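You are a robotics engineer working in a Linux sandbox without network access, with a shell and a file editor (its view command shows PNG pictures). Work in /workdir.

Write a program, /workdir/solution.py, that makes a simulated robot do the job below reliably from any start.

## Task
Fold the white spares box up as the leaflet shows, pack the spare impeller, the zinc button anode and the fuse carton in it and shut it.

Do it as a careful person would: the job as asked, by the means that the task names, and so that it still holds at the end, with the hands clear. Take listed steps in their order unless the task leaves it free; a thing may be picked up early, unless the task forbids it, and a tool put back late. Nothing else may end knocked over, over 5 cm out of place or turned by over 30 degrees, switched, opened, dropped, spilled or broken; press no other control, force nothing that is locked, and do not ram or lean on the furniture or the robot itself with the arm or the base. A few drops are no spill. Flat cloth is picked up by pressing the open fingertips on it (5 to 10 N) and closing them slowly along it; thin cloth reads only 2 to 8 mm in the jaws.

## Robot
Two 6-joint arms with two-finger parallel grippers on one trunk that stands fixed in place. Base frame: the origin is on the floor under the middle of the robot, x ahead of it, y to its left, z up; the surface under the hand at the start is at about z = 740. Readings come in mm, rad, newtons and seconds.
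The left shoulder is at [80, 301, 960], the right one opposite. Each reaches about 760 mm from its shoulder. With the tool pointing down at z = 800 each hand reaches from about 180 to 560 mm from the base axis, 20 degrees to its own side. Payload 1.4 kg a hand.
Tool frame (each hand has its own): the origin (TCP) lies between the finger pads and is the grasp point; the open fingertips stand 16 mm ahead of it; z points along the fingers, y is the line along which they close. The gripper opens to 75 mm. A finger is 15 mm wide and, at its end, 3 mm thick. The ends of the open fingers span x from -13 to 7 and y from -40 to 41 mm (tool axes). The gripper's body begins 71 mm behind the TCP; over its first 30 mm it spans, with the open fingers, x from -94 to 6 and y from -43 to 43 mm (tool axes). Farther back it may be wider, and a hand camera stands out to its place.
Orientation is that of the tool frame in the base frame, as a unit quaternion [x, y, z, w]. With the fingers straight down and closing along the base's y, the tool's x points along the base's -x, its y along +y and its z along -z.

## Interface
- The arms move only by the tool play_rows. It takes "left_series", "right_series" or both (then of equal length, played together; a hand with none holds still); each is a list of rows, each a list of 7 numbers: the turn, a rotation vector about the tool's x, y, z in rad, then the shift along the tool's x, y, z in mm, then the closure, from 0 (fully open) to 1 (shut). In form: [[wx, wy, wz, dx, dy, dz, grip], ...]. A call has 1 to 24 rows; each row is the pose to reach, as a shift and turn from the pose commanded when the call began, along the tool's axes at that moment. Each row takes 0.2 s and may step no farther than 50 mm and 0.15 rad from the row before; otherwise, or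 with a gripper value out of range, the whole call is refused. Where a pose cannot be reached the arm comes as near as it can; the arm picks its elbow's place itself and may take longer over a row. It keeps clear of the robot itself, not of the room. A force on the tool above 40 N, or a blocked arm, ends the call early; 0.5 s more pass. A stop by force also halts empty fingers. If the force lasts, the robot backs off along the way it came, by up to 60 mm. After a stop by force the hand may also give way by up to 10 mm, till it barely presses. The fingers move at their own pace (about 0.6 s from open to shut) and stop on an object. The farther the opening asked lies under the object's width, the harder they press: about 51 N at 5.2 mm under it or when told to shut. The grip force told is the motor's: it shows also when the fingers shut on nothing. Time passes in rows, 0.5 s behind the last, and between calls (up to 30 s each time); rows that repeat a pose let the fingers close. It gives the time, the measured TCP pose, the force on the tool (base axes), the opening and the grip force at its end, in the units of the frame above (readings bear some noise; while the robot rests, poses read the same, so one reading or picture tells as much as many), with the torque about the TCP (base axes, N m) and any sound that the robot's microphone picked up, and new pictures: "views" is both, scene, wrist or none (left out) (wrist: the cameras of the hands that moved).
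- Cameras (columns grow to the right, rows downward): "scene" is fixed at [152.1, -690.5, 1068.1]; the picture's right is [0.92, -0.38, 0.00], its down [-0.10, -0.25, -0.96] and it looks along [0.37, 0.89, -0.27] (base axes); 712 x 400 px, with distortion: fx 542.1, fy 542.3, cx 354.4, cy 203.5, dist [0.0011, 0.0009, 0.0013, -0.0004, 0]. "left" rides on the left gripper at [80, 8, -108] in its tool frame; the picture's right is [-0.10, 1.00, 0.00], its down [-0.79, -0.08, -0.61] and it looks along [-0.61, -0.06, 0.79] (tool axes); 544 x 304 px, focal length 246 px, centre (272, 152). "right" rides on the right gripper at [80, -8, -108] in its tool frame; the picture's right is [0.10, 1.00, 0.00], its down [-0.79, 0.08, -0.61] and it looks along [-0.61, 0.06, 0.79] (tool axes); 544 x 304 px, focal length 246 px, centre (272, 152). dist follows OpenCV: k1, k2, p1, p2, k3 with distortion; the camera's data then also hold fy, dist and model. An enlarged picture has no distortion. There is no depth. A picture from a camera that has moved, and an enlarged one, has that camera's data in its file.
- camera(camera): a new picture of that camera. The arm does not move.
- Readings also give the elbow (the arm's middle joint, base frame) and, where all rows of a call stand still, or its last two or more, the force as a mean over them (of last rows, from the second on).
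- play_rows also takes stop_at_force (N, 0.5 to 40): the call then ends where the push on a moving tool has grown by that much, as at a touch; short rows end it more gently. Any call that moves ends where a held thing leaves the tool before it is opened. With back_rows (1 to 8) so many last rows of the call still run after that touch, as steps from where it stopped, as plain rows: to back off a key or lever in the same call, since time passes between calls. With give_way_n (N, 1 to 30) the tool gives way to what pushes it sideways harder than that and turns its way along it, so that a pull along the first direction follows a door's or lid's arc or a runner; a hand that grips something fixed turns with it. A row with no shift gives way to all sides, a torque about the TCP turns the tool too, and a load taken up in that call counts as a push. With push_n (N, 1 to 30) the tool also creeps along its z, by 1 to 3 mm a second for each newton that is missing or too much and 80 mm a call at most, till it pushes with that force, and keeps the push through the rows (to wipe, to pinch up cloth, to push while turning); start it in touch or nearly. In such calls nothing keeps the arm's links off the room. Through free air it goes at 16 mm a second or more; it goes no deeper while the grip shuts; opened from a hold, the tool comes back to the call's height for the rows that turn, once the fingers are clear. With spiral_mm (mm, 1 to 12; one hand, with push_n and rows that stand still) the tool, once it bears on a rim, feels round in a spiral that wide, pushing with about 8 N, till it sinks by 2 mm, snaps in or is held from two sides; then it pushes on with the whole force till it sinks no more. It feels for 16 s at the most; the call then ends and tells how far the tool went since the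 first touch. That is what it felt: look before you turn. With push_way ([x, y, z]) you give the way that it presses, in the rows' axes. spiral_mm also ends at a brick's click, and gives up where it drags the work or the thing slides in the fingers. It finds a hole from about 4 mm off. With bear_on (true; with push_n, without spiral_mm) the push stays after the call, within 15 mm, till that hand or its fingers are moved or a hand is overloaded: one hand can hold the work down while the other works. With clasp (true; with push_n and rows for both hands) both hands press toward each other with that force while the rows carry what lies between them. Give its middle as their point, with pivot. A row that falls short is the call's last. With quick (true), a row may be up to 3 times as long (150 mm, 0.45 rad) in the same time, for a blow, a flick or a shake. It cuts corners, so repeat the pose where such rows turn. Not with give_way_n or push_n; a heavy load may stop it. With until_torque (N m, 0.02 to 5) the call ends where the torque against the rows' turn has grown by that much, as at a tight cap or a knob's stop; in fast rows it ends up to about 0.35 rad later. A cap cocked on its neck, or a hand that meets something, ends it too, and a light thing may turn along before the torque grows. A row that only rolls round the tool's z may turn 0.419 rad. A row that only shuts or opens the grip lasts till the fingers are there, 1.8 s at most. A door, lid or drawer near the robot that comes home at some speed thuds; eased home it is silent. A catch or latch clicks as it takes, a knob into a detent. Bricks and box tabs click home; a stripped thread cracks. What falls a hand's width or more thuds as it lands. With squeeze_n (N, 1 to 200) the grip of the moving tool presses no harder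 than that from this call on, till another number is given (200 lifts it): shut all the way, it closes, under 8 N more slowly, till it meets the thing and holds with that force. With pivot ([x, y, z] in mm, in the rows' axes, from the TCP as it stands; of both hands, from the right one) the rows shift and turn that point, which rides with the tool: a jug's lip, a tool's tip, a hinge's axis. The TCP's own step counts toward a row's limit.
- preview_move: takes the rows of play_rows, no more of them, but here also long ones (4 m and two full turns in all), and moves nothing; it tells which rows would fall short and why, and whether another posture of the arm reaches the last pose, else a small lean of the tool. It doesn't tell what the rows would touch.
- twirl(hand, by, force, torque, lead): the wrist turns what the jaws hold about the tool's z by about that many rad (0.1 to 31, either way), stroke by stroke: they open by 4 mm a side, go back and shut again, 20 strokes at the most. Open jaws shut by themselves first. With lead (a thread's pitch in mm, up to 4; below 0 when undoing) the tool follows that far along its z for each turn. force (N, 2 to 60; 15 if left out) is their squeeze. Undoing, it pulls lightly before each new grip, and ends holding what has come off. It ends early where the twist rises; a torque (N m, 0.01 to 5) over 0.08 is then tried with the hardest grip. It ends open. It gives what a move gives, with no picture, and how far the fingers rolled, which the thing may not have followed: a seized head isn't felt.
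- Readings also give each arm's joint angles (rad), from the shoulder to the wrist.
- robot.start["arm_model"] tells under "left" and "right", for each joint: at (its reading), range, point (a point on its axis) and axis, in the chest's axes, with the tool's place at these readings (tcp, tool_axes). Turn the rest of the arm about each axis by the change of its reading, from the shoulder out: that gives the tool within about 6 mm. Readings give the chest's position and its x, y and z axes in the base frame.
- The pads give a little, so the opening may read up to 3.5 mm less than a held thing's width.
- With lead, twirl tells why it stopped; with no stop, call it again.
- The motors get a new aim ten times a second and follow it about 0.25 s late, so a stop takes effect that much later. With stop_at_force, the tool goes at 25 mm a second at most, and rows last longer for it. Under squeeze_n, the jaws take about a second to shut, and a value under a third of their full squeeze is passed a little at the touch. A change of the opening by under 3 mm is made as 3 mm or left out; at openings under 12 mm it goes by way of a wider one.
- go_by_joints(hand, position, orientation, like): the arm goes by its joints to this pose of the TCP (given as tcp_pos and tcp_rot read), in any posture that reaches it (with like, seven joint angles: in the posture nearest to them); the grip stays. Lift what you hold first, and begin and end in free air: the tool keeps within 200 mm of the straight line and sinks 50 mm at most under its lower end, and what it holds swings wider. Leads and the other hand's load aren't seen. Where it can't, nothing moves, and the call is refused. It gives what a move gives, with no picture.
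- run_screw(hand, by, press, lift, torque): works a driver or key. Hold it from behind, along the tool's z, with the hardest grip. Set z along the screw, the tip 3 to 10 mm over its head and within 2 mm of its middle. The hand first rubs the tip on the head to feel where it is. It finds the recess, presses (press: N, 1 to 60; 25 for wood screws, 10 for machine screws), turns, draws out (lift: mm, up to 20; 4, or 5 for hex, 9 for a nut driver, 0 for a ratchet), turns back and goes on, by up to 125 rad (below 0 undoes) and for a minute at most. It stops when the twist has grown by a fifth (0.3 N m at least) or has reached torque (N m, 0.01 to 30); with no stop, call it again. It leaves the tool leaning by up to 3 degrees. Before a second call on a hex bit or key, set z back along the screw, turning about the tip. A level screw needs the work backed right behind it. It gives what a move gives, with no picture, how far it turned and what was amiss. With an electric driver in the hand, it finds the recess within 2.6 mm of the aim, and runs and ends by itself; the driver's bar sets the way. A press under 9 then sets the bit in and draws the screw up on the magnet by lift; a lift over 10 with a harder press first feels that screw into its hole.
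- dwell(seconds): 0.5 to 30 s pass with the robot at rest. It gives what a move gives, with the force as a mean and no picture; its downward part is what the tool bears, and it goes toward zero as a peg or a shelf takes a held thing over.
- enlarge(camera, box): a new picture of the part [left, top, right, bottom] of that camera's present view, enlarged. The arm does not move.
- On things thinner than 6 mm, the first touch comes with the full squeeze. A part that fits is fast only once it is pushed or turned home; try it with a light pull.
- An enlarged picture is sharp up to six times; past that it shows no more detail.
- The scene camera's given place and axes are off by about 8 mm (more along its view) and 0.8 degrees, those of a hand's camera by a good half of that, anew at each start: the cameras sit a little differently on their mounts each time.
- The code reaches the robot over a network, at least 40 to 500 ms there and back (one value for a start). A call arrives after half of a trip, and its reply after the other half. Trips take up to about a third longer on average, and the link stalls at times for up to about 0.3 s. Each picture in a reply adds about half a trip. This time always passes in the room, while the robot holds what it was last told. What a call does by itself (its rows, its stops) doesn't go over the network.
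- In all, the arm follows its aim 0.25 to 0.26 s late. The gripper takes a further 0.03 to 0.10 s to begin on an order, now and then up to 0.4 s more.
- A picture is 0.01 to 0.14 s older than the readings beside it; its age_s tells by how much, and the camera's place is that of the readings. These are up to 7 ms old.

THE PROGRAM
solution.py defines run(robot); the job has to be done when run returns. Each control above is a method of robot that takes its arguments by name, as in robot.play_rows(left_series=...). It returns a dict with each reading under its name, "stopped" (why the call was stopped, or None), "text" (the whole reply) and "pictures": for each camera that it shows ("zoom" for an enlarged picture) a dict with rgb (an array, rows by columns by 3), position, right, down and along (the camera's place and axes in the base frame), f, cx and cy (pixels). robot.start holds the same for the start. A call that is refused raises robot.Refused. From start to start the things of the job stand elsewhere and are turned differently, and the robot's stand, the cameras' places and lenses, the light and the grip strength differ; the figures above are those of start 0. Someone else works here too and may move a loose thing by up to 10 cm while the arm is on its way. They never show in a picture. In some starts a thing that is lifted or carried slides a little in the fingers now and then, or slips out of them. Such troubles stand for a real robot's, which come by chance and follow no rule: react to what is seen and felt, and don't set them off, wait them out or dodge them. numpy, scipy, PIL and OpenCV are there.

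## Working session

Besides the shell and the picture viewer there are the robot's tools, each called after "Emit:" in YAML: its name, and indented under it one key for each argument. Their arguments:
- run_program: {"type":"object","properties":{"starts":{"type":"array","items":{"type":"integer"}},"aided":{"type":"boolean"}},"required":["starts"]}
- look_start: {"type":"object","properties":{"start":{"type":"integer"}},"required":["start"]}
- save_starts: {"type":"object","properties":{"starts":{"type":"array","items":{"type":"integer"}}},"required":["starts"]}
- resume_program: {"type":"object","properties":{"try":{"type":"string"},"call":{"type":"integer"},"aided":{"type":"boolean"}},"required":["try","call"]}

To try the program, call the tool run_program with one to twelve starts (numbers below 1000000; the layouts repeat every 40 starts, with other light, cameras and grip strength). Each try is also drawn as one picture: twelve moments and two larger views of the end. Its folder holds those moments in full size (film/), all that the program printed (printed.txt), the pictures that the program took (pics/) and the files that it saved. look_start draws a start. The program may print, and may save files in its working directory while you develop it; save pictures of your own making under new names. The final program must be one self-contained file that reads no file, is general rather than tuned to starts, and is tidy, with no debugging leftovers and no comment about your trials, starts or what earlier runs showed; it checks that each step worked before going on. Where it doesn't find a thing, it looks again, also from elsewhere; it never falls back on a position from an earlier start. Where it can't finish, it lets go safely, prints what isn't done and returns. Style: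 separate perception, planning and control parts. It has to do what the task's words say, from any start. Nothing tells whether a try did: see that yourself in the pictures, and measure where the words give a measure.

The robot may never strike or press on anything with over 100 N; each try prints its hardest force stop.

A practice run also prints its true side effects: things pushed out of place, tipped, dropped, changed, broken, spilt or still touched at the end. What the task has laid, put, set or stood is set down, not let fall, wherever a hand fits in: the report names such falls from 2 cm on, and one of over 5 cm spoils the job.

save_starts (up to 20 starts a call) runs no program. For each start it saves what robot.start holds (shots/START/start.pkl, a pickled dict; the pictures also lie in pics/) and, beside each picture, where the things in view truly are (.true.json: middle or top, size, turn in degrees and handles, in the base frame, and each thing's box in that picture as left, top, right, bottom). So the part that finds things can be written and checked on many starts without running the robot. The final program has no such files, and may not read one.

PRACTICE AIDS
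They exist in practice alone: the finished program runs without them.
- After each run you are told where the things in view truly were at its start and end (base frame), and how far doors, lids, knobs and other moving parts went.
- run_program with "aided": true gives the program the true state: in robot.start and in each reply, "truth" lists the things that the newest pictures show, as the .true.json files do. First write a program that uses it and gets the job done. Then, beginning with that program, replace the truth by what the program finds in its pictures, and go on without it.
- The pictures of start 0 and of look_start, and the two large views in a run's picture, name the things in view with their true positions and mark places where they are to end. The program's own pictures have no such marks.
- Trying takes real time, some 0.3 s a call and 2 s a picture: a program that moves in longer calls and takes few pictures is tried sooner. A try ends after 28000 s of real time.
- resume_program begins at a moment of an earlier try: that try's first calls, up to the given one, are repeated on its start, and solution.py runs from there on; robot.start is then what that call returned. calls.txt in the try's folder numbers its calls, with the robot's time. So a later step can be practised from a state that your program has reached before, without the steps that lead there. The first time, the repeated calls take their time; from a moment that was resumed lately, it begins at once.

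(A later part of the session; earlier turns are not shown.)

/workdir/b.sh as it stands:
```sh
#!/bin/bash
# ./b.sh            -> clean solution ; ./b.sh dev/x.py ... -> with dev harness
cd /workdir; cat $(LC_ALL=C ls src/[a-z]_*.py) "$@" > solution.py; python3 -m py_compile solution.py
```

```bash
cd /workdir && cat src/e_planb.py src/f_control.py
```

```text
# ----- The strokes of each step ----------------------------------------------

SHUT, OPEN = 1.0, 0.0
NO_PUSH = np.zeros(3)
KEEP = 0.6  # the part of its deepest fold that a crease keeps once it has been held
HOLD_TIME = 14.0
ONE_PLY, DOUBLE_WALL = (1.0, 9.0), (5.5, 15.0)  # what the jaws read on them


def closure(width):
    return float(np.clip(1 - width / OPENING, 0, 1))


class Aim:
    """What a hand is to do: its true pose, the force its tip exerts, and its closure."""

    def __init__(self, T, push=NO_PUSH, grip=None):
        self.T, self.push, self.grip = T, np.asarray(push, float), grip


def as_aim(aim):
    return aim if isinstance(aim, Aim) else Aim(aim)


# ways: {hand: aims}; step: mm a row; free: a way through free air; reads: what the jaws must read afterwards.
Stroke = collections.namedtuple("Stroke", "ways step free squeeze reads hold", defaults=(30.0, False, None, None, 0.0))


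class Script:
    """The strokes of one step for a hand, and the angles at which they should leave the creases."""

    def __init__(self, hand, result=()):
        self.hand, self.result, self.strokes = hand, dict(result), []

    def reach(self, T, grip, by=25.0):
        self.strokes.append(Stroke({self.hand: [Aim(backed(T, by), grip=grip)]}, free=True))
        if by:
            self.move([T], 15)

    def move(self, aims, step=30.0, helper=None, **options):
        ways = {hand: list(map(as_aim, way)) for hand, way in ((self.hand, aims), (opposite(self.hand), helper)) if way}
        self.strokes.append(Stroke(ways, step, **options))

    def pinch(self, T, squeeze, before=()):
        self.move([*before, Aim(T, grip=closure(13)), T, Aim(T, grip=SHUT), T, T, T], 12, squeeze=squeeze, reads=ONE_PLY)

    def poses(self):
        """Every (hand, pose, opening) that the script names."""
        grips = dict.fromkeys(HANDS, SHUT)
        for stroke in self.strokes:
            for hand, aims in stroke.ways.items():
                for aim in aims:
                    grips[hand] = grips[hand] if aim.grip is None else aim.grip
                    yield hand, aim.T, OPENING * (1 - grips[hand])


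def hold_floor(box, hand, v, lean, force):
    """Shut fingertips press the card down, so far from the middle toward the hand's own end."""
    own = 1 if hand == box.front_hand else -1
    T = placed(box.tilt(own * box.v, 0, lean * own), (6, 0, 16), box.spot(0, own * v, CARD))
    script = Script(hand)
    script.reach(shifted(T, 8 * Z), SHUT)
    script.move([T, Aim(T, -force * Z)], 5)
    return script


def raise_side(box, sign, force=4.0):
    """Lift the flat front ear by the friction of a pad on its edge, take hold of it and swing the side up."""
    side, ear = "side" + ends(sign), "front ear" + ends(sign)
    out, v, width, top = sign * box.place[:3, 0], box.v, 40.0, 140.0
    inward = -20 if sign == box.far else 20
    first = box.tilt(-box.u, inward, 8)
    pad = (6 * np.sign(-first[2, 0]), width / 2 * np.sign(first[:, 1] @ v), 16)

    def at_edge(r, angle, lean):
        hinge = carry(box.place, (sign * 124, -EAR_HINGE, 0))
        return placed(box.tilt(-box.u, inward, lean), pad, hinge + r * (cosd(angle) * v + sind(angle) * Z))

    def held(angle, bend, torque=0.0):
        prefer = unit(-Z + np.tan(np.radians(np.interp(angle, [0, 90], [20, 12]))) * out - 0.3 * v)
        normal = box.panel(ear, **{side: angle, ear: max(bend, -13)})[:3, 2]
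        z = unit(prefer - normal * (prefer @ normal))
        point = carry(box.panel(ear, **{side: angle, ear: bend}), (sign * 128, -119, CARD / 2))
        arm = point - carry(box.place, (sign * HALF_X, 0, CARD / 2))
        arm -= v * (arm @ v)
        return Aim(placed(axes(z, box.far * np.cross(normal, z)), (0, 0, 6), point), torque * np.cross(sign * v, arm) / (arm @ arm))

    script, start = Script(box.front_hand, {side: 77.0, ear: 0.0}), at_edge(EAR + 9, 0, 8)
    script.reach(shifted(start, 10 * Z), closure(width))
    script.move([shifted(start, 3 * Z), Aim(start, -2 * Z), Aim(at_edge(EAR, 0, 8), -2 * Z - v),
                 Aim(at_edge(EAR - 2, 0, 8), -2 * Z - force * v)], 5)
    script.move([Aim(at_edge(EAR - 3, k, 8 - k / 2), -force * (cosd(k) * v + sind(k) * Z)
                     + min(0.05 * k, 1) * (cosd(k) * Z - sind(k) * v)) for k in range(4, 33, 4)], 4)
    script.move([at_edge(EAR, 32, -8), at_edge(EAR + 14, 28, 0), at_edge(EAR + 14, 10, 25)], 8)
    script.move([shifted(at_edge(r, 0, 30), 1.5 * Z) for r in (EAR + 12, EAR - 5)]
                + [at_edge(r, k, 30) for r, k in ((52, 5), (50, 15), (47, 28), (43, 45), (40, 60))], 5)
    script.pinch(held(0, 60).T, 20)
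    script.move([held(k, 60, min(260, 13 * k)) for k in range(10, 81, 10)], 8, reads=ONE_PLY)
    script.move([held(85, k, 130) for k in (45, 30, 15, 0, -5)], 8)
    script.move([held(k, np.interp(k, [110, 155], [-3, -25]), 180) for k in np.linspace(95, top, 5)], 8, reads=ONE_PLY, hold=HOLD_TIME)
    T = held(87, 0).T
    script.move([held(k, np.interp(k, [110, 155], [0, -25])) for k in (128, 115, 100)] + [T, Aim(T, grip=closure(26)), T, backed(T, 45)], 12)
    return script


def press_side(box, sign, top=153.0):
    """Bend a raised side far inward with a fingertip, so that it stays upright when let go."""
    side, out, rot = "side" + ends(sign), sign * box.place[:3, 0], box.tilt(box.v, 0, 25)

    def pressing(angle, torque=0.0, radius=42.0):
        beyond = (WALL if angle < 90 else radius) * cosd(angle) + 4.5 * sind(angle)
        point = box.spot(0, 40, CARD / 2 + radius * sind(angle) - CARD / 2 * cosd(angle)) + (HALF_X + beyond) * out
        inward = cosd(max(angle, 90)) * Z - sind(max(angle, 90)) * out
        return Aim(placed(rot, (6, 0, 16), point), torque / radius * unit(inward - 0.2 * Z * (angle > 115)))

    script, begin = Script(box.front_hand, {side: 88.0, "front ear" + ends(sign): -12.0, "back ear" + ends(sign): -12.0}), box.angles[side]
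    script.reach(shifted(pressing(begin).T, 14 * out), SHUT)
    script.move([pressing(k, np.interp(k, [begin, 130, 136, 148], [0, 190, 220, 380])) for k in np.linspace(begin, top, 11)], 8, hold=HOLD_TIME)
    script.move([pressing(k) for k in np.linspace(top - 8, 85, 5)] + [shifted(pressing(85).T, 10 * out + k * Z) for k in (0, 30)], 10)
    return script


def fold_ear(box, end, sign, width=34.0, top=146.0):
    """Take an ear of a standing side from above and roll it in."""
    side, ear, along = "side" + ends(sign), f"{end} ear{ends(sign)}", -1 if end == "front" else 1

    def held(angle):
        P = box.panel(ear, **{side: 89, ear: max(angle, 0 if sign == box.far else 25)})
        point = carry(box.panel(ear, **{side: 89, ear: angle}), (sign * 140, along * (EAR_HINGE + 43), CARD / 2))
        return placed(axes(-sign * P[:3, 0], P[:3, 1] * along * sign * box.far) @ turn(Y, -10 * (sign == box.far)), (0, 0, 6), point)

    script, begin, rest = Script(box.front_hand if end == "front" else box.lid_hand, {ear: KEEP * top}), box.angles[ear], KEEP * top
    script.reach(backed(held(begin), 35), closure(width))
    script.pinch(held(max(begin, 30)), 25, [held(begin)])
    script.move([held(k) for k in np.linspace(max(begin, 30), top, 12)[1:]], 10, reads=ONE_PLY, hold=HOLD_TIME)
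    T = held(rest)
    script.move([held(k) for k in np.linspace(top, rest, 6)[1:]] + [Aim(T, grip=closure(20)), T, backed(T, 40)], 10)
    return script


def on_arc(box, end, radius, angle, lean, width=40.0, outer=True):
    """The pose with the outer or inner fingertip on an arc about the front (1) or back (-1) wall's crease."""
    rot = box.tilt(-box.u, 0, lean * end)
    tip = (0, (width / 2 if outer else -width / 2 - 3) * np.sign(rot[:, 1] @ box.v) * end, 16)
    return placed(rot, tip, box.spot(0, end * (HALF_Y + radius * cosd(angle)), radius * sind(angle)))


def raise_front(box, force=7.0):
    """Lift the flat front end by the friction of a pad on its edge, and crease the front wall."""
    length, v = WALL + WALL_TOP + INNER, box.v

    def lifted(k):
        T = on_arc(box, 1, length - np.interp(k, [0, 24, 40], [3, 5, 6]), k, np.interp(k, [0, 12, 24, 40], [8, 3, 3, 12]))
        return Aim(T, min(force, 270 / (length * sind(k))) * (0.15 * Z - v))

    script, start = Script(box.front_hand, {"front": 38.0}), on_arc(box, 1, length + 9, 0, 8)
    script.reach(shifted(start, 10 * Z), closure(40))
    script.move([shifted(start, 3 * Z), Aim(start, -2 * Z), Aim(on_arc(box, 1, length, 0, 8), -2 * Z - v),
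                 Aim(on_arc(box, 1, length - 2, 0, 8), -2 * Z - force * v)], 5)
    script.move([lifted(k) for k in np.arange(3, 40, 3)], 5)
    script.move([Aim(on_arc(box, 1, *k), -2 * v) for k in ((100, 45, 18), (95, 55, 20), (92, 65, 20), (92, 75, 20), (92, 86, 20))], 6)
    script.move([on_arc(box, 1, 95, k, 20) for k in (75, 60, 45)] + [shifted(on_arc(box, 1, 95, 42, 20), 50 * Z)], 10)
    return script


def astride(box, inner, outer, z, lean=0.0, down=0.0, inward=0.0):
    """The fingers astride the front wall, with their pads at these places along v."""
    rot = box.tilt(-box.u, 0, lean)
    tip = (0, (inner - outer) / 2 * np.sign(rot[:, 1] @ box.v), 16)
    return Aim(placed(rot, tip, box.spot(0, inner, z)), -down * Z - inward * box.v, closure(outer - inner))


def roll_over(box):
    """One finger stands the front wall up and rolls the wall top and the inner wall over, into the box."""
    script = Script(box.front_hand, {"front": 89.0, "top": 96.0, "inner": 62.0})
    begin = box.angles["front"]
    rise = [on_arc(box, 1, r, k, 25, 60, False) for r, k in ((150, begin + 4), (130, begin - 11), (100, begin - 5), (100, 55), (102, 75))]
    script.reach(rise[0], closure(60))
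    script.move(rise[1:] + [astride(box, 72, 132, 102, 25, 0, 2)], 10, squeeze=40)
    for part in (((55, 115, 97, 20, 2, 2.5), (42, 102, 86, 15, 4, 2), (34, 94, 73, 10, 5.5, 1), (31, 88, 63, 5, 6)),
                 ((31, 86, 55, 5, 7), (31, 84, 48, 5, 8), (33, 82, 40, 5, 8), (37, 80, 32, 5, 6)),
                 ((40, 79, 22, 3, 4), (42, 79, 10, 0, 1), (50, 79, 10))):
        script.move([astride(box, *k) for k in part for _ in range(2)], 5)
    return script


def straddle_wall(box):
    script = Script(box.front_hand)
    script.reach(astride(box, 40, 86, 10).T, closure(46), 65)
    return script


def squeeze_wall(box, hard):
    """Squeeze the double wall so that the inner wall's tabs come over their slots."""
    script, T = Script(box.front_hand, {"front": 90.0, "top": 80.0, "inner": 99.0}), astride(box, 66, 78, 9).T
    if hard:
        script.move([Aim(T, grip=SHUT)] * 6, squeeze=200, reads=DOUBLE_WALL, hold=8)
    else:
        script.move([Aim(T, -1.5 * Z, closure(9))] * 4, hold=4)
    script.move([Aim(T, grip=closure(18))] * 4)
    return script


def push_inner_wall(box):
    """One finger pushes the inner wall's foot outward and down."""
    script = Script(box.front_hand, {"front": 90.0, "top": 80.0, "inner": 99.0})
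    script.move([astride(box, 60, 92, 12)] + [astride(box, 68, 100, 12, inward=-f) for f in (5, 11, 16, 16, 16)], 5)
    script.move([astride(box, 68, 100, 6, inward=-15)] * 3 + [astride(box, 68, 100, 6), astride(box, 62, 82, 9)], 5)
    return script


def press_wall_top(box):
    script = Script(box.front_hand, {"front": 90.0, "top": 90.0, "inner": 89.0})
    T = placed(box.tilt(box.v), TIP, box.spot(0, 70, 57))
    script.reach(shifted(T, 10 * Z), SHUT)
    script.move([Aim(T, -f * Z) for f in (3, 8, 14, 20, 26) for _ in range(2)], 5, hold=3)
    script.move([T, shifted(T, 40 * Z)], 10)
    return script


def front_grip(box, tipped=0.0):
    """The pose that has the front wall between the pads, with the tray tipped forward by so much."""
    T = placed(box.tilt(-box.u), TIP, box.spot(0, 73.2, 22))
    return about(box.spot(0, 78, 0), turn(np.cross(Z, box.v), tipped)) @ T


def hold_front(box):
    script, T = Script(box.front_hand), front_grip(box)
    script.reach(T, closure(32), 55)
    script.move([Aim(T, grip=SHUT), T, T, T, Aim(T, -8 * Z)], squeeze=200, reads=DOUBLE_WALL)
    return script


def raise_lid(box):
    """Tip the tray so that a finger gets under the lid's end, take hold of it and crease the back wall."""
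    def held(back, lid):
        P = box.panel("lid", back=back, lid=lid)
        return placed(axes(-P[:3, 1], -box.u), TIP, carry(P, (0, HALF_Y + WALL + LID - 18, CARD / 2)))

    def under(radius, angle):
        return on_arc(box, -1, radius, angle, 45, 70)

    script = Script(box.lid_hand, {"back": 39.0, "lid": 5.0})
    script.reach(under(285, 3), closure(70))
    script.move([], 5, [Aim(front_grip(box, k), -4 * Z) for k in (3, 6)])
    script.move([under(260, 2.5), under(222, 3)], 10)
    script.move([], 5, [Aim(front_grip(box, k), -8 * Z) for k in (3, -1)])
    script.move([under(*k) for k in ((220, 10), (216, 20), (210, 30), (205, 38), (178, 39))], 12)
    script.pinch(held(33, 12), 200)
    script.move([held(k, np.interp(k, [33, 60], [12, 0])) for k in np.linspace(40, 94, 9)], 12, reads=ONE_PLY, hold=HOLD_TIME)
    T = held(41, 20)
    script.move([held(*k) for k in ((80, 8), (70, 22), (58, 38), (50, 52), (48, 52), (44, 35))]
                + [T, Aim(T, grip=closure(30)), T, backed(T, 85)], 20)
    return script


def fold_wing(box, sign, top=152.0):
    wing, rest = "wing" + ends(sign), 0.59 * top
    slant, least = (5, 0) if sign == box.far else (15, 22)

    def held(angle):
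        P = box.panel(wing, **{wing: max(angle, least)})
        rot = axes(-cosd(slant) * P[:3, 1] - sind(slant) * sign * P[:3, 0], -sign * P[:3, 0])
        return placed(rot, (0, 0, 6), carry(box.panel(wing, **{wing: angle}), (sign * (WING_HINGE + 36), 241, CARD / 2)))

    script, begin = Script(box.lid_hand, {wing: rest}), box.angles[wing]
    script.reach(backed(held(begin), 25), closure(34), 15)
    script.pinch(held(max(begin, least)), 200, [held(begin)])
    script.move([held(k) for k in np.linspace(max(begin, least), top, 13)[1:]], 10, reads=ONE_PLY, hold=HOLD_TIME)
    T = held(rest)
    script.move([held(k) for k in np.linspace(top, rest, 6)[1:]] + [Aim(T, grip=closure(22)), T, backed(T, 45)], 10)
    return script


def fold_flap(box, top=125.0, slant=22.0):
    """Roll the flap over; the lid is lowered meanwhile to keep the wrist within its range."""
    back, lid, begin, rest = box.angles["back"], box.angles["lid"], box.angles["flap"], 0.59 * top

    def held(angle, rise=None):
        rise = np.interp(angle, [0, 40, 80, 100, 115, 130], [1, 0.96, 0.8, 0.64, 0.5, 0.4]) if rise is None else rise
        P = box.panel("flap", back=back * rise, lid=lid * rise, flap=angle)
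        rot = axes(-cosd(slant) * P[:3, 1] + sind(slant) * box.u, -box.u)
        return placed(rot, (0, 0, 6), carry(P, (0, HALF_Y + WALL + LID + 26, CARD / 2)))

    script, T = Script(box.lid_hand, {"flap": rest, "back": 24.0, "lid": 15.0}), held(begin, 1)
    script.reach(backed(T, 25), closure(34), 15)
    script.pinch(T, 200, [T])
    script.move([held(k) for k in np.linspace(begin, top, 13)[1:]], 10, reads=ONE_PLY, hold=HOLD_TIME)
    T = held(rest, 0.9)
    script.move([held(k) for k in np.linspace(top, rest, 6)[1:-1]] + [T, Aim(T, grip=closure(26)), T, backed(T, 45)], 10)
    return script


def on_lid(box, back, lid, s, lean, force=0.0, off=0.0, ahead=0.0):
    """One open finger on the outside of the lid, so far from its crease."""
    P, rot = box.panel("lid", back=back, lid=lid), box.tilt(-box.u, 0, -lean)
    tip = (0, (OPENING / 2 + 1.5) * np.sign(rot[:, 1] @ box.v), 16)
    return Aim(placed(rot, tip, carry(P, (0, HALF_Y + WALL + s, -1 - off))), force * P[:3, 2] + ahead * box.v, OPEN)


def on_flap(box, lid, flap, r, force=0.0, off=0.0):
    """Shut fingertips on the outside of the flap, so far from its crease."""
    P = box.panel("flap", back=90, lid=lid, flap=flap)
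    return Aim(placed(box.tilt(box.v, 0, 38), (-6, 0, 16), carry(P, (0, HALF_Y + WALL + LID + r, -off))), force * P[:3, 2], SHUT)


def stand_lid_up(box):
    back, lid = box.angles["back"], box.angles["lid"]
    script = Script(box.lid_hand, {"back": 90.0, "lid": lid + 4})
    script.reach(on_lid(box, back, lid, 126, 48, off=14).T, OPEN)
    script.move([on_lid(box, back + s * (90 - back), lid + 4 * s, 125, 48, 1.5) for s in np.linspace(0.1, 1, 5)], 10)
    return script


def tuck_flap(box):
    """The lid hand brings the lid over while the other hand bends the flap in behind the inner wall."""
    script, flap = Script(box.front_hand, {"back": 89.0, "lid": 86.0, "flap": 92.0}), box.angles["flap"]
    script.reach(shifted(on_flap(box, 68, 74, 28).T, 35 * box.v + 15 * Z), SHUT, 0)
    script.move([], 6, [on_lid(box, 90, lid, s, lean, 255 / s) for lid, s, lean in ((35, 100, 45), (50, 78, 40), (60, 64, 36), (68, 58, 35))
                        if lid > box.angles["lid"]])
    script.move([on_flap(box, 66, flap, 33, off=8)], 8, [on_lid(box, 90, 68, 62, 31, 5.5, ahead=1)])
    for lid, flap, r, force, down in ((67, 90, 33, 2.5, 5), (67, 104, 33, 3.5, 5), (72, 103, 30, 4, 6), (77, 101, 24, 4.5, 7), (81, 98, 16, 4, 6)):
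        script.move([on_flap(box, lid, flap, r, force)] * 2, 4, [on_lid(box, 90, lid, 62, 31, down, ahead=2)])
    T = on_flap(box, 81, 98, 16).T
    script.move([shifted(T, 8 * box.v + 6 * Z), shifted(T, 25 * box.v + 30 * Z)], 6)
    return script


def lid_press(box):
    """The pose with shut fingertips on the front part of the shut lid."""
    return placed(box.tilt(box.v, 0, 25), (6, 0, 16), box.spot(0, 50, WALL + CARD))


# =============================================================================
# Control
# =============================================================================

DRAG = np.radians([0.2, 0.45, 0.35, 0.3, 0.3, 0.3])  # how far friction leaves each joint behind


class Arms:
    """Moves the hands to true poses, and keeps track of what the motors were told."""

    def __init__(self, robot):
        self.robot, self.reply = robot, robot.start
        self.model = {h: ArmModel(h, robot.start) for h in HANDS}
        self.told = {h: self.joints(h) for h in HANDS}
        self.wanted = {h: self.joints(h) for h in HANDS}
        self.push = {h: NO_PUSH for h in HANDS}
        self.grip = {h: closure(self.width(h)) for h in HANDS}
        self.trim = {h: np.zeros(6) for h in HANDS}
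        self.lead = {h: np.zeros(6) for h in HANDS}
        self.scene_pose = None
        self.clicks = 0

    def joints(self, hand):
        return joints_read(hand, self.reply)

    def width(self, hand):
        return self.reply[hand + "_grip_width"]

    def at(self, hand):
        """The true pose of the tool."""
        return self.model[hand].tool(self.joints(hand))

    def goal(self, hand):
        """The true pose that the tool is to have."""
        return self.model[hand].tool(self.wanted[hand])

    def hands(self):
        return {hand: (self.at(hand), self.width(hand)) for hand in HANDS}

    def felt(self, hand):
        """The force that the fingertip exerts, from how far the soft joints have given way."""
        give = self.told[hand] - self.trim[hand] - self.joints(hand)
        spring = tip_jacobian(hand, self.joints(hand)).T / STIFFNESS[:, None]
        return np.linalg.lstsq(spring / DRAG[:, None], give / DRAG, rcond=None)[0]

    def orders(self, hand, rows):
        """Rows of [joints, push, closure, motor angles, lead], allowing for the joints' give and friction."""
        lead, before = self.lead[hand], self.wanted[hand]
        out = [(before, self.push[hand], self.grip[hand], self.told[hand], lead)]
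        for q, push, grip in rows:
            lead, before = np.clip(lead + 4 * (q - before), -DRAG, DRAG), q
            give = tip_jacobian(hand, q).T @ push / STIFFNESS if push.any() else 0.0
            out.append((q, push, grip, np.clip(q + self.trim[hand] + lead + give, JOINT_LOW + 0.004, JOINT_HIGH - 0.004), lead))
        return out

    def in_steps(self, series):
        """The orders for the hands, with rows put in wherever a step would be too long."""
        length = max(map(len, series.values()))
        orders = {h: self.orders(h, rows + rows[-1:] * (length - len(rows))) for h, rows in series.items()}
        out = {h: [] for h in orders}
        for i in range(length):
            for count in range(1, 200):
                parts = {h: [[a + (b - a) * k / count for a, b in zip(*rows[i:i + 2])] for k in range(count + 1)]
                         for h, rows in orders.items()}
                poses = [[forward(h, row[3]) for row in part] for h, part in parts.items()]
                if all(d < 40 and a < 7 for way in poses for d, a in map(gap, way, way[1:])):
                    break
            for hand, part in parts.items():
                out[hand] += [(*row[:2], orders[hand][i + 1][2], *row[3:]) for row in part[1:]]
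        return out

    def send(self, orders, options):
        arguments = {}
        for hand, rows in orders.items():
            back = inverse(forward(hand, self.told[hand]))
            steps = [(back @ forward(hand, row[3]), row[2]) for row in rows]
            arguments[hand + "_series"] = [[*map(float, spin_of(D[:3, :3])), *map(float, D[:3, 3]), float(grip)] for D, grip in steps]
        self.reply = self.robot.play_rows(**arguments, **options)
        self.clicks += sum(line.count("click") for line in self.reply["text"].split("\n") if line.startswith("heard"))
        for hand, rows in orders.items():
            self.wanted[hand], self.push[hand], self.grip[hand], self.told[hand], self.lead[hand] = rows[-1]

    def take_up(self, hand):
        """Go on from where the hand has truly got to."""
        self.told[hand] = self.wanted[hand] = self.joints(hand)
        self.push[hand], self.lead[hand] = NO_PUSH, np.zeros(6)

    def play(self, series, **options):
        """Play {hand: [(joints, push, closure)]}."""
        orders = self.in_steps(series)
        length = len(next(iter(orders.values())))
        size = -(-length // -(-length // 24))
        self.send({h: rows[:size] for h, rows in orders.items()}, options)
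        stopped, done = self.reply["stopped"], size
        left = {h: [row[:3] for row in rows] for h, rows in orders.items()}
        if stopped:
            row = re.search(r"row (\d+)", stopped)
            done = int(row.group(1)) if row else size
            for hand in HANDS:
                left.setdefault(hand, [(self.wanted[hand], self.push[hand], self.grip[hand])] * length)
                self.take_up(hand)
            if "left the tool" not in stopped:
                raise Hitch(stopped)
            if done >= length:
                left, done = {h: rows[-1:] for h, rows in left.items()}, 0
        for hand in orders:
            if re.search(rf"{hand} hand out of reach[^(]*\b{size}\b", self.reply["text"]) and not stopped:
                self.told[hand] = self.joints(hand) + self.told[hand] - self.wanted[hand]
                self.wanted[hand] = self.joints(hand)
        if done < length:
            self.play({h: rows[done:] for h, rows in left.items()}, **options)

    def line(self, hand, aims, step):
        """Rows along straight lines through the aims (plain poses mean no push)."""
        here, push, grip, rows = self.goal(hand), self.push[hand], self.grip[hand], []
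        for aim in map(as_aim, aims):
            grip = grip if aim.grip is None else aim.grip
            distance, angle = gap(here, aim.T)
            change = np.linalg.norm(aim.push - push)
            count = int(max(1, np.ceil(distance / step + change / 3), np.ceil(angle / min(6.0, 2 + step / 2) + change / 3)))
            for s in np.arange(1, count + 1) / count:
                rows.append((self.model[hand].joints_for(blend(here, aim.T, s))[0], push + s * (aim.push - push), grip))
            here, push = aim.T, aim.push
        return rows

    def move(self, ways, step=30.0, **options):
        self.play({h: self.line(h, w, step) for h, w in ways.items()}, **options)

    def swing(self, hand, route, grip, still=3):
        """Go through a list of joint angles, straight in the joints, and come to rest."""
        self.play({hand: [(q, NO_PUSH, grip) for q in route + route[-1:] * still]})

    def wait(self, seconds):
        self.reply = self.robot.dwell(seconds=seconds)

    def settle(self, *hands, within=1.0, tries=3):
        """Trim the orders until the tools in free air truly are where they should be."""
        for _ in range(tries):
            off = [h for h in hands if gap(self.at(h), self.goal(h))[0] > within]
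            if not off:
                return
            for hand in off:
                self.trim[hand] = np.clip(self.trim[hand] + 0.9 * (self.wanted[hand] - self.joints(hand)), -0.03, 0.03)
            self.play({h: [(self.wanted[h], self.push[h], self.grip[h])] * 2 for h in off})

    def picture(self, camera):
        """A new picture, with the robot itself masked."""
        picture = Picture(self.robot.camera(camera=camera)["pictures"][camera], camera)
        if camera != "scene":
            picture.joints = solve_arm(camera, picture.pose @ inverse(self.model[camera].mount))[0]
        self.situate(picture)
        picture.hidden = picture.covered(robot_hulls(self.hands(), camera), 4)
        return picture

    def situate(self, picture):
        """Give a picture the true pose of its camera, as well as that is known now."""
        if picture.camera == "scene":
            picture.pose = picture.pose if self.scene_pose is None else self.scene_pose
        else:
            model = self.model[picture.camera]
            picture.pose = model.tool(picture.joints) @ model.camera_mount()
```

```bash
cd /workdir && cat src/d_seec.py dev/h.py
```

```text
Rim = collections.namedtuple("Rim", "panels points pixels normals")
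BoxState = collections.namedtuple("BoxState", "place angles wrong")


def box_rim(picture, place, angles):
    """The points of the panels' rims that should show against the table."""
    faces, parts = np.zeros_like(picture.hidden), []
    for k, (name, P) in enumerate(panel_poses(place, angles).items()):
        face = CARD * (carry(inverse(P), picture.pose[:3, 3])[2] > CARD / 2)
        corners, depth = picture.project(carry(P, [(*corner, face) for corner in PANELS[name][3]]))
        if depth.min() > 15:
            cv2.fillPoly(faces, [np.round(16 * corners).astype(np.int32)], 1, shift=4)
        points, outward = PANEL_RIMS[name][0] + face * Z, PANEL_RIMS[name][1] @ P[:3, :3].T
        pixels, normals = image_normals(picture, carry(P, points), np.cross(outward, P[:3, 2]), outward)
        shown = picture.shows(carry(P, points), 8)
        parts.append((np.full(shown.sum(), k), points[shown], pixels[shown], normals[shown]))
    rim = Rim(*map(np.concatenate, zip(*parts)))
    if not len(rim.panels):
        return rim
    probes = [sample(mask, rim.pixels + by * rim.normals) for mask, by in
              ((faces, 2), (faces, 5), (picture.blind, 6), (picture.blind, 0), (picture.hidden, -4))]
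    free = (np.max(probes, 0) == 0) & (sample(faces, rim.pixels - 3 * rim.normals) > 0)
    return Rim(*(part[free] for part in rim))


def match_rim(picture, place, angles, radius):
    """The rim, with its pixels moved to where card gives way to table."""
    rim = box_rim(picture, place, angles)
    if not len(rim.panels):
        return rim
    steps = np.arange(-radius - 2, radius + 2.01, 0.5)
    lines = rim.pixels[:, None] + steps[:, None] * rim.normals[:, None]
    tan = sample(cv2.GaussianBlur(picture.classes["tan"], (0, 0), 0.8), lines)
    rise = (tan[:, 4:] - tan[:, :-4]) * (1 - 0.3 * (steps[2:-2] / radius) ** 2) * (sample(picture.blind, lines[:, 2:-2]) == 0)
    offset, strength = peak(rise, steps[2:-2])
    rim = rim._replace(pixels=rim.pixels + offset[:, None] * rim.normals)
    return Rim(*(part[strength > 0.12] for part in rim))


def rim_offsets(picture, rim, place, angles):
    poses = np.array(list(panel_poses(place, angles).values()))[rim.panels]
    points = np.einsum("nij,nj->ni", poses[:, :3, :3], rim.points) + poses[:, :3, 3]
    return ((picture.project(points)[0] - rim.pixels) * rim.normals).sum(1)


def box_mismatch(picture, place, angles):
    """The area (square mm) in which a picture contradicts this state of the box."""
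    body, block = picture.covered(box_hulls(place, angles), 0), np.ones((7, 7), np.uint8)
    near = picture.covered([carry(place, box_surface((-170, -210, 0), (170, 335, 50), 40))], 0)
    missing = cv2.erode(body, block) & (picture.hidden == 0) & picture.classes["table"]
    extra = (cv2.dilate(body, block) == 0) & near & (picture.blind == 0) & picture.classes["grey"]
    count = cv2.morphologyEx((missing | extra).astype(np.uint8), cv2.MORPH_OPEN, block[:4, :4]).sum()
    return float(count * (np.linalg.norm(picture.pose[:3, 3] - place[:3, 3]) / picture.focal[0]) ** 2)


def fit_box(pictures, place, angles, doubt):
    """Fit the box's place and creases to its outline in the pictures; doubt tells how unsure each crease is."""
    first = np.r_[place[:2, 3], yaw_of(place), [angles[name] for name in CREASES]]
    spread = np.r_[10, 10, 3, [doubt.get(name, 1.5) for name in CREASES]]

    def state(x):
        x = first + x * spread
        return on_table(*x[:3]), dict(zip(CREASES, map(float, x[3:])))

    x = np.zeros(len(first))
    for radius in (18, 12, 7, 4, 3, 2):
        rims = [match_rim(picture, *state(x), radius) for picture in pictures]
        for _ in range(2):
            r, *moved = (np.concatenate([rim_offsets(*seen, *state(w)) for seen in zip(pictures, rims)])
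                         for w in x + np.vstack([0 * x, 1e-3 * np.eye(len(x))]))
            J, weight = (np.array(moved) - r).T / 1e-3, 1 / (1 + (r / max(0.7, radius / 4)) ** 2) / max(2.0, radius / 1.5) ** 2
            x = x - np.linalg.solve(J.T @ (J * weight[:, None]) + np.eye(len(x)), J.T @ (weight * r) + x)
    wrong = np.mean([box_mismatch(picture, *state(x)) for picture in pictures])
    return BoxState(*state(x), wrong if len(r) > 25 else np.inf)


def shifted_box(picture, place, angles):
    """Where the box's outline covers the card best, if it has been pushed away from this place."""
    cell, half, eye = 5.0, 100, picture.pose[:3, 3]
    grid = np.stack(np.meshgrid(*[np.arange(-half, half + 1) * cell] * 2, indexing="ij"), -1)
    points = np.dstack([grid, np.zeros(grid.shape[:2])]) + place[:3, 3]
    pixels, shown = picture.project(points)[0], picture.shows(points)
    card, table = (sample(picture.classes[name].astype(np.float32), pixels) for name in ("neutral", "table"))
    unhidden, open_ground = (shown & (sample(mask, pixels) == 0) for mask in (picture.hidden, picture.blind))
    body = np.zeros(grid.shape[:2], np.uint8)
    for hull in box_hulls(place, angles):
        cast = eye + (hull - eye) * ((eye[2] - TABLE) / np.maximum(eye[2] - hull[:, 2:], 20))
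        cv2.fillConvexPoly(body, cv2.convexHull(np.round((cast - place[:3, 3])[:, 1::-1] / cell + half).astype(np.int32)), 1)
    ring = cv2.dilate(body, np.ones((9, 9), np.uint8)) - body
    found = []
    for yaw in range(-40, 41, 5):
        M = cv2.getRotationMatrix2D((half, half), yaw, 1)
        score = sum(cv2.filter2D(image.astype(np.float32), -1, cv2.warpAffine(kernel.astype(np.float32), M, body.shape),
                                 borderType=cv2.BORDER_CONSTANT) for image, kernel in
                    ((card * open_ground - 2 * table * unhidden, body), ((table - card) * open_ground, ring)))
        score[np.linalg.norm(grid, axis=-1) > 160] = -np.inf
        i = np.unravel_index(score.argmax(), score.shape)
        found.append((float(score[i]) - abs(yaw), *(place[:2, 3] + grid[i]), yaw_of(place) + yaw))
    return on_table(*max(found)[1:])


def locate_box(pictures, place, angles, before):
    """The state of the box; each crease is at its expected angle, at the one before, or between them."""
    doubt = {name: 4 + 0.1 * abs(angles[name] - before[name]) for name in CREASES if angles[name] != before[name]}
    guesses = [{name: before[name] + s * (angles[name] - before[name]) for name in CREASES} for s in (1, 0, 0.6, 0.3)[:4 if doubt else 1]]
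    best = None
    for pushed in (False, True):
        for guess in guesses:
            state = fit_box(pictures, shifted_box(pictures[0], place, guess) if pushed else place, guess, doubt)
            if best is None or state.wrong < best.wrong - 120:
                best = state
            if best.wrong < 150:
                return best
    return best


# ---------------- development harness ----------------
import pickle, os, sys, time, types, traceback, gzip
np.set_printoptions(precision=1, suppress=True, linewidth=220)
RESUME = None; UNTIL = None; TRUST = False
_LOG = open('log.txt', 'w')
def log(*a): print(*a, file=_LOG, flush=True)
_m = types.ModuleType('sol'); sys.modules['sol'] = _m
def _export():
    for k, v in list(globals().items()):
        if isinstance(v, type) and not v.__module__.startswith(('scipy', 'numpy')): v.__module__ = 'sol'; setattr(_m, k, v)
CENTRES={'':('floor',(0,0)),'right back ear':('back ear+',(123,102.6)),'left back ear':('back ear-',(-123,102.6)),'right lid wing':('wing+',(112.3,204.6)),'left lid wing':('wing-',(-112.3,204.6)),'back wall':('back',(0,103.2)),'right side':('side+',(123.1,0)),'left side':('side-',(-123.1,0)),'lid':('lid',(0,201.3)),'inner wall':('inner',(0,-162.5)),'wall top':('top',(0,-133.1)),'front wall':('front',(0,-103.2)),'lid flap':('flap',(0,294.7)),'right front ear':('front ear+',(123,-102.5)),'left front ear':('front ear-',(-123,-102.5))}
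ITEMS={'spare impeller':'impeller','zinc button anode':'anode','fuse carton':'carton'}
def short(k): return k.replace(' ear','E').replace('front','f').replace('back','b').replace('side','s').replace('wing','w').replace('inner','in')
class Truth:
    def __init__(s): s.B=None; s.ang=dict.fromkeys(CREASES,0.0); s.W=np.eye(4); s.items={}; s.fresh=set(); s.tilt=0
    def update(s,L):
        T={t['name'].replace('white spares box','').strip():t for t in L}
        for k,n in ITEMS.items():
            if k in T: s.items[n]=(T[k]['centre'],T[k].get('yaw',0),T[k].get('tilt',0))
        if '' in T:
            s.tilt=T[''].get('tilt',0)
            s.B=on_table(*T['']['centre'][:2],T['']['yaw'])
        fresh={CENTRES[k][0] for k,t in T.items() if 'now' in t and k in CENTRES}
        for k,t in T.items():
            if 'now' in t and k in CENTRES: s.ang[CENTRES[k][0]]=t['now']
        s.fresh|=fresh
        seen=[(CENTRES[k],t['centre']) for k,t in T.items() if k in CENTRES]
        if len(seen)>2 and s.B is not None:
            free=[n for n in('back','lid','side+','side-','front','top') if n not in fresh]
            x0=np.r_[s.B[:2,3],yaw_of(s.B),[s.ang[n] for n in free]]
            def f(x):
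                P=panel_poses(on_table(*x[:3]),{**s.ang,**dict(zip(free,x[3:]))})
                return np.r_[np.concatenate([carry(P[n],[*c,1.5])-q for (n,c),q in seen]),0.05*(x-x0)]
            s.B=on_table(*least_squares(f,x0).x[:3])
class Counted:
    def __init__(s,robot,calls=0): s.inner=robot; s.calls=calls; s.start=robot.start; s.Refused=robot.Refused; s.truth=Truth()
    def __getattr__(s,n):
        f=getattr(s.inner,n)
        def g(**k):
            s.calls+=1; r=f(**k)
            if n=='camera' and r.get('truth'): s.truth.update(r['truth'])
            for l in r.get('text','').split('\n'):
                if l and not re.match(r'(clock|left_|right_|chest|left joints|right joints)',l) and n not in('camera','enlarge'): log('   TEXT',s.calls,l[:130])
            return r
        return g
def pl(T): return f"({T[0,3]:.0f},{T[1,3]:.0f},{yaw_of(T):.1f})"
def angs(a,keys=None): return ' '.join(f"{short(k)}={v:.0f}" for k,v in a.items() if (abs(v)>2.5 if keys is None else k in keys))
def wrap_method(cls,name):
    def deco(f):
        old=getattr(cls,name); setattr(cls,name,lambda self,*a,**k:f(old,self,*a,**k)); return f
    return deco
LOOKS=[]
_locate_box=locate_box
def locate_box(pictures,place,angles,before):
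    st=_locate_box(pictures,place,angles,before); LOOKS.append((list(pictures),place,dict(angles),dict(before),st)); return st
def slim(p):
    q=copy.copy(p); q.classes=None; return q
@wrap_method(Worker,'look')
def _look(old,j,hands,before=None,subject=()):
    r=j.arms.robot; t=r.truth; t.fresh=set(); LOOKS.clear(); t0=time.process_time()
    try: old(j,hands,before,subject)
    finally:
        if LOOKS:
            pics,place,angles,bef,st=LOOKS[-1]; s=f"  look {r.calls} {hands[0][0]}{len(pics)} {pl(st.place)} wrong {st.wrong:.0f} {angs(st.angles,subject)} [{time.process_time()-t0:.0f}s]"
            if t.B is not None:
                D=inverse(t.W@t.B)@st.place; s+=f" err({D[0,3]:.1f},{D[1,3]:.1f},{yaw_of(D):.1f}) "+' '.join(f"{short(k)}:{st.angles[k]:.0f}/{t.ang[k]:.0f}" for k in CREASES if k in t.fresh and(abs(st.angles[k]-t.ang[k])>3.5 or k in subject))+(f' tilt{t.tilt}' if t.tilt else '')
            log(s)
            with gzip.open(f'look{r.calls:04d}.pkl.gz','wb',compresslevel=1) as f: pickle.dump(dict(pics=[slim(p) for p in pics],pal=j.palettes,place=place,angles=angles,before=bef,state=tuple(st),B=None if t.B is None else t.W@t.B,ang=dict(t.ang),fresh=set(t.fresh)),f)
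    if TRUST and t.B is not None: j.set_place(t.W@t.B); j.angles.update({k:t.ang[k] for k in t.fresh})
@wrap_method(Worker,'travel')
def _travel(old,j,hand,q,grip=None):
    old(j,hand,q,grip)
    if j.tight<-1: log('   tight route',hand,round(j.tight),j.arms.robot.calls)
@wrap_method(Worker,'see_spares')
def _see(old,j,p):
    f=old(j,p); t=j.arms.robot.truth
    log('  spares',j.arms.robot.calls,p.camera[0],*[f"{n}{pl(j.spares[n])}"+(f" err{(j.spares[n][:3,3]-carry(t.W,t.items[n][0]))[:2]}" if n in t.items else '') for n in f]); return f
@wrap_method(Worker,'perform')
def _perform(old,j,script):
    c=j.arms.robot.calls
    try: old(j,script)
    finally: log('  script',getattr(script,'name',''),f"{c}-{j.arms.robot.calls}",f"w{j.arms.width(script.hand):.1f}")
_sinit=Script.__init__
def _named(self,*a,**k): _sinit(self,*a,**k); self.name=sys._getframe(1).f_code.co_name
Script.__init__=_named
@wrap_method(Job,'recover')
def _recover(old,j,h): log('  RECOVER',j.arms.robot.calls,h); old(j,h)
@wrap_method(Job,'grasp')
def _grasp(old,j,name,plan):
    tr=old(j,name,plan); log('  grasp',name,j.arms.robot.calls,tr and (tr.hand,pl(tr.take),round(np.degrees(np.arccos(-tr.take[2,2]))),'->',pl(tr.put),round(j.arms.width(tr.hand),1))); return tr
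@wrap_method(Job,'calibrate')
def _cal(old,j,hand,count):
    c=j.arms.robot.calls; p=old(j,hand,count); t=j.arms.robot.truth
    if t.B is not None: t.W=j.place@inverse(t.B)
    log('  calibrate',hand,f"{c}-{j.arms.robot.calls}",pl(j.place),'true',t.B is not None and pl(t.B),'misfit',round(j.calibration.solve(1),2),'tips',j.calibration.fingertips.get(hand) is not None); return p
SENT=[]
@wrap_method(Arms,'send')
def _send(old,a,orders,o):
    old(a,orders,o); SENT.append((a.robot.calls,{h:(a.at(h),a.goal(h),a.felt(h),a.width(h),a.push[h]) for h in HANDS},list(orders)))
def checkpoint(j,k):
    r=j.arms.robot; reply=j.arms.reply; j.arms.robot=None; j.arms.reply={k:v for k,v in reply.items() if k not in('pictures','truth')}
    try:
        with gzip.open(f'stage{k:02d}.pkl.gz','wb',compresslevel=1) as f: pickle.dump((j,r.calls,r.truth),f)
    finally: j.arms.robot=r; j.arms.reply=reply
def run(robot):
    _export(); first=0
    if RESUME:
        job,calls,truth=pickle.load(gzip.open(RESUME)); job.arms.robot=Counted(robot,calls); job.arms.robot.truth=truth; job.arms.reply=robot.start; first=int(RESUME.split('stage')[1][:2])+1
        for site in job.sites.values(): site.box=job
    else: job=Job(Arms(Counted(robot)))
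    r=job.arms.robot; what='start'
    try:
        for k,(what,action) in enumerate(job.stages()):
            if k<first: continue
            if UNTIL is not None and k>UNTIL: break
            log(f"STAGE {k} {what} call {r.calls} clock {job.arms.reply['clock']:.0f} {time.strftime('%H:%M:%S')}"); action()
            if k==0: log('  leaflet',pl(job.leaflet),'table',yaw_of(job.table.place),job.table.low,job.table.high,' | '.join(f"{n} {pl(s.place)}={s.score:.0f}" for n,s in job.sites.items()))
            checkpoint(job,k); log('  saved',k,r.calls)
        else: print('ALL DONE',r.calls); log('ALL DONE',angs(job.angles),'TRUE',angs(r.truth.ang))
        if UNTIL is None: job.withdraw()
    except Exception as e:
        print('FAILED',what,r.calls,repr(e)[:200]); log('FAILED',what,traceback.format_exc()[-900:])
    pickle.dump(SENT,open('sent.pkl','wb'))
```

```bash
cd /workdir && ./b.sh dev/h.py && echo built
```

```text
built
```

Emit:
run_program:
  starts: [35]
  aided: true

```text
start 35: the program ran to its end; ended at 168 s after 93 calls; force stops 0; side effects: none; picture: runs/053_start35/film.png
truly, at the start (base frame, mm): white spares box middle [354.0, 55.0, 741.0], turned -178.0 degrees; spare impeller middle [314.0, 360.0, 751.0], turned 137.0 degrees; white spares box inside top [354.0, 53.0, 743.0], turned -178.0 degrees; zinc button anode middle [408.0, 293.0, 750.0], turned 128.0 degrees; fuse carton middle [422.0, -425.0, 750.0], turned 141.0 degrees; white spares box right back ear middle [234.0, -52.0, 741.0], turned to 0.0 degrees (shut 90.0, open 0.0); white spares box right lid wing middle [248.0, -153.0, 741.0], turned to 0.0 degrees (shut 90.0, open 0.0); white spares box back wall middle [357.0, -48.0, 741.0],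 turned to -0.0 degrees (shut 90.0, open 0.0); white spares box lid middle [361.0, -146.0, 741.0], turned to 0.0 degrees (shut 90.0, open 0.0); white spares box right side middle [231.0, 51.0, 741.0], turned to -0.0 degrees (shut 90.0, open 0.0); white spares box inner wall middle [348.0, 217.0, 741.0], turned to -0.0 degrees (shut 90.0, open 0.0); white spares box wall top middle [349.0, 188.0, 741.0], turned to -0.0 degrees (shut 90.0, open 0.0); white spares box front wall middle [350.0, 158.0, 741.0], turned to -0.0 degrees (shut 90.0, open 0.0); white spares box right front ear middle [227.0, 153.0, 741.0], turned to -0.0 degrees (shut 90.0, open 0.0); white spares box lid flap middle [364.0, -240.0, 741.0], turned to 0.0 degrees (shut 90.0, open 0.0); white spares box left back ear middle [480.0, -43.0, 741.0], turned to 0.0 degrees (shut 90.0, open 0.0)
truly, at the end (base frame, mm): white spares box middle [354.0, 55.0, 741.0], turned -178.0 degrees; spare impeller middle [314.0, 360.0, 751.0], turned 137.0 degrees; white spares box inside top [354.0, 53.0, 743.0], turned -178.0 degrees; zinc button anode middle [408.0, 293.0, 750.0], turned 128.0 degrees; fuse carton middle [422.0, -425.0, 750.0], turned 141.0 degrees; white spares box lid flap middle [364.0, -240.0, 741.0], turned to 0.0 degrees (shut 90.0, open 0.0); white spares box inner wall middle [348.0, 217.0, 741.0], turned to -0.0 degrees (shut 90.0, open 0.0); filter box middle [890.0, 500.0, 795.0], turned -86.0 degrees; fine line tape middle [890.0, -520.0, 749.0], turned -90.0 degrees; white spares box left front ear middle [473.0, 162.0, 741.0], turned to -0.0 degrees (shut 90.0, open 0.0); white spares box left lid wing middle [473.0, -146.0, 741.0], turned to 0.0 degrees (shut 90.0, open 0.0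); white spares box wall top middle [349.0, 188.0, 741.0], turned to -0.0 degrees (shut 90.0, open 0.0); white spares box lid middle [361.0, -146.0, 741.0], turned to 0.0 degrees (shut 90.0, open 0.0); white spares box front wall middle [350.0, 158.0, 741.0], turned to -0.0 degrees (shut 90.0, open 0.0)
truly, parts that move: white spares box right back ear turns from 90 (shut) to 0 (open) degrees: 0 at the start, 0 to 0 on the way, 0 at the end; white spares box right lid wing turns from 90 (shut) to 0 (open) degrees: 0 at the start, 0 to 0 on the way, 0 at the end; white spares box back wall turns from 90 (shut) to 0 (open) degrees: -0 at the start, -0 to -0 on the way, -0 at the end; white spares box lid turns from 90 (shut) to 0 (open) degrees: 0 at the start, 0 to 0 on the way, 0 at the end; white spares box right side turns from 90 (shut) to 0 (open) degrees: -0 at the start, -0 to -0 on the way, -0 at the end; white spares box inner wall turns from 90 (shut) to 0 (open) degrees: -0 at the start, -0 to -0 on the way, -0 at the end; white spares box wall top turns from 90 (shut) to 0 (open) degrees: -0 at the start, -0 to -0 on the way, -0 at the end; white spares box front wall turns from 90 (shut) to 0 (open) degrees: -0 at the start, -0 to -0 on the way, -0 at the end
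FAILED look over the table 93 Trouble('the impeller is not to be found')
```

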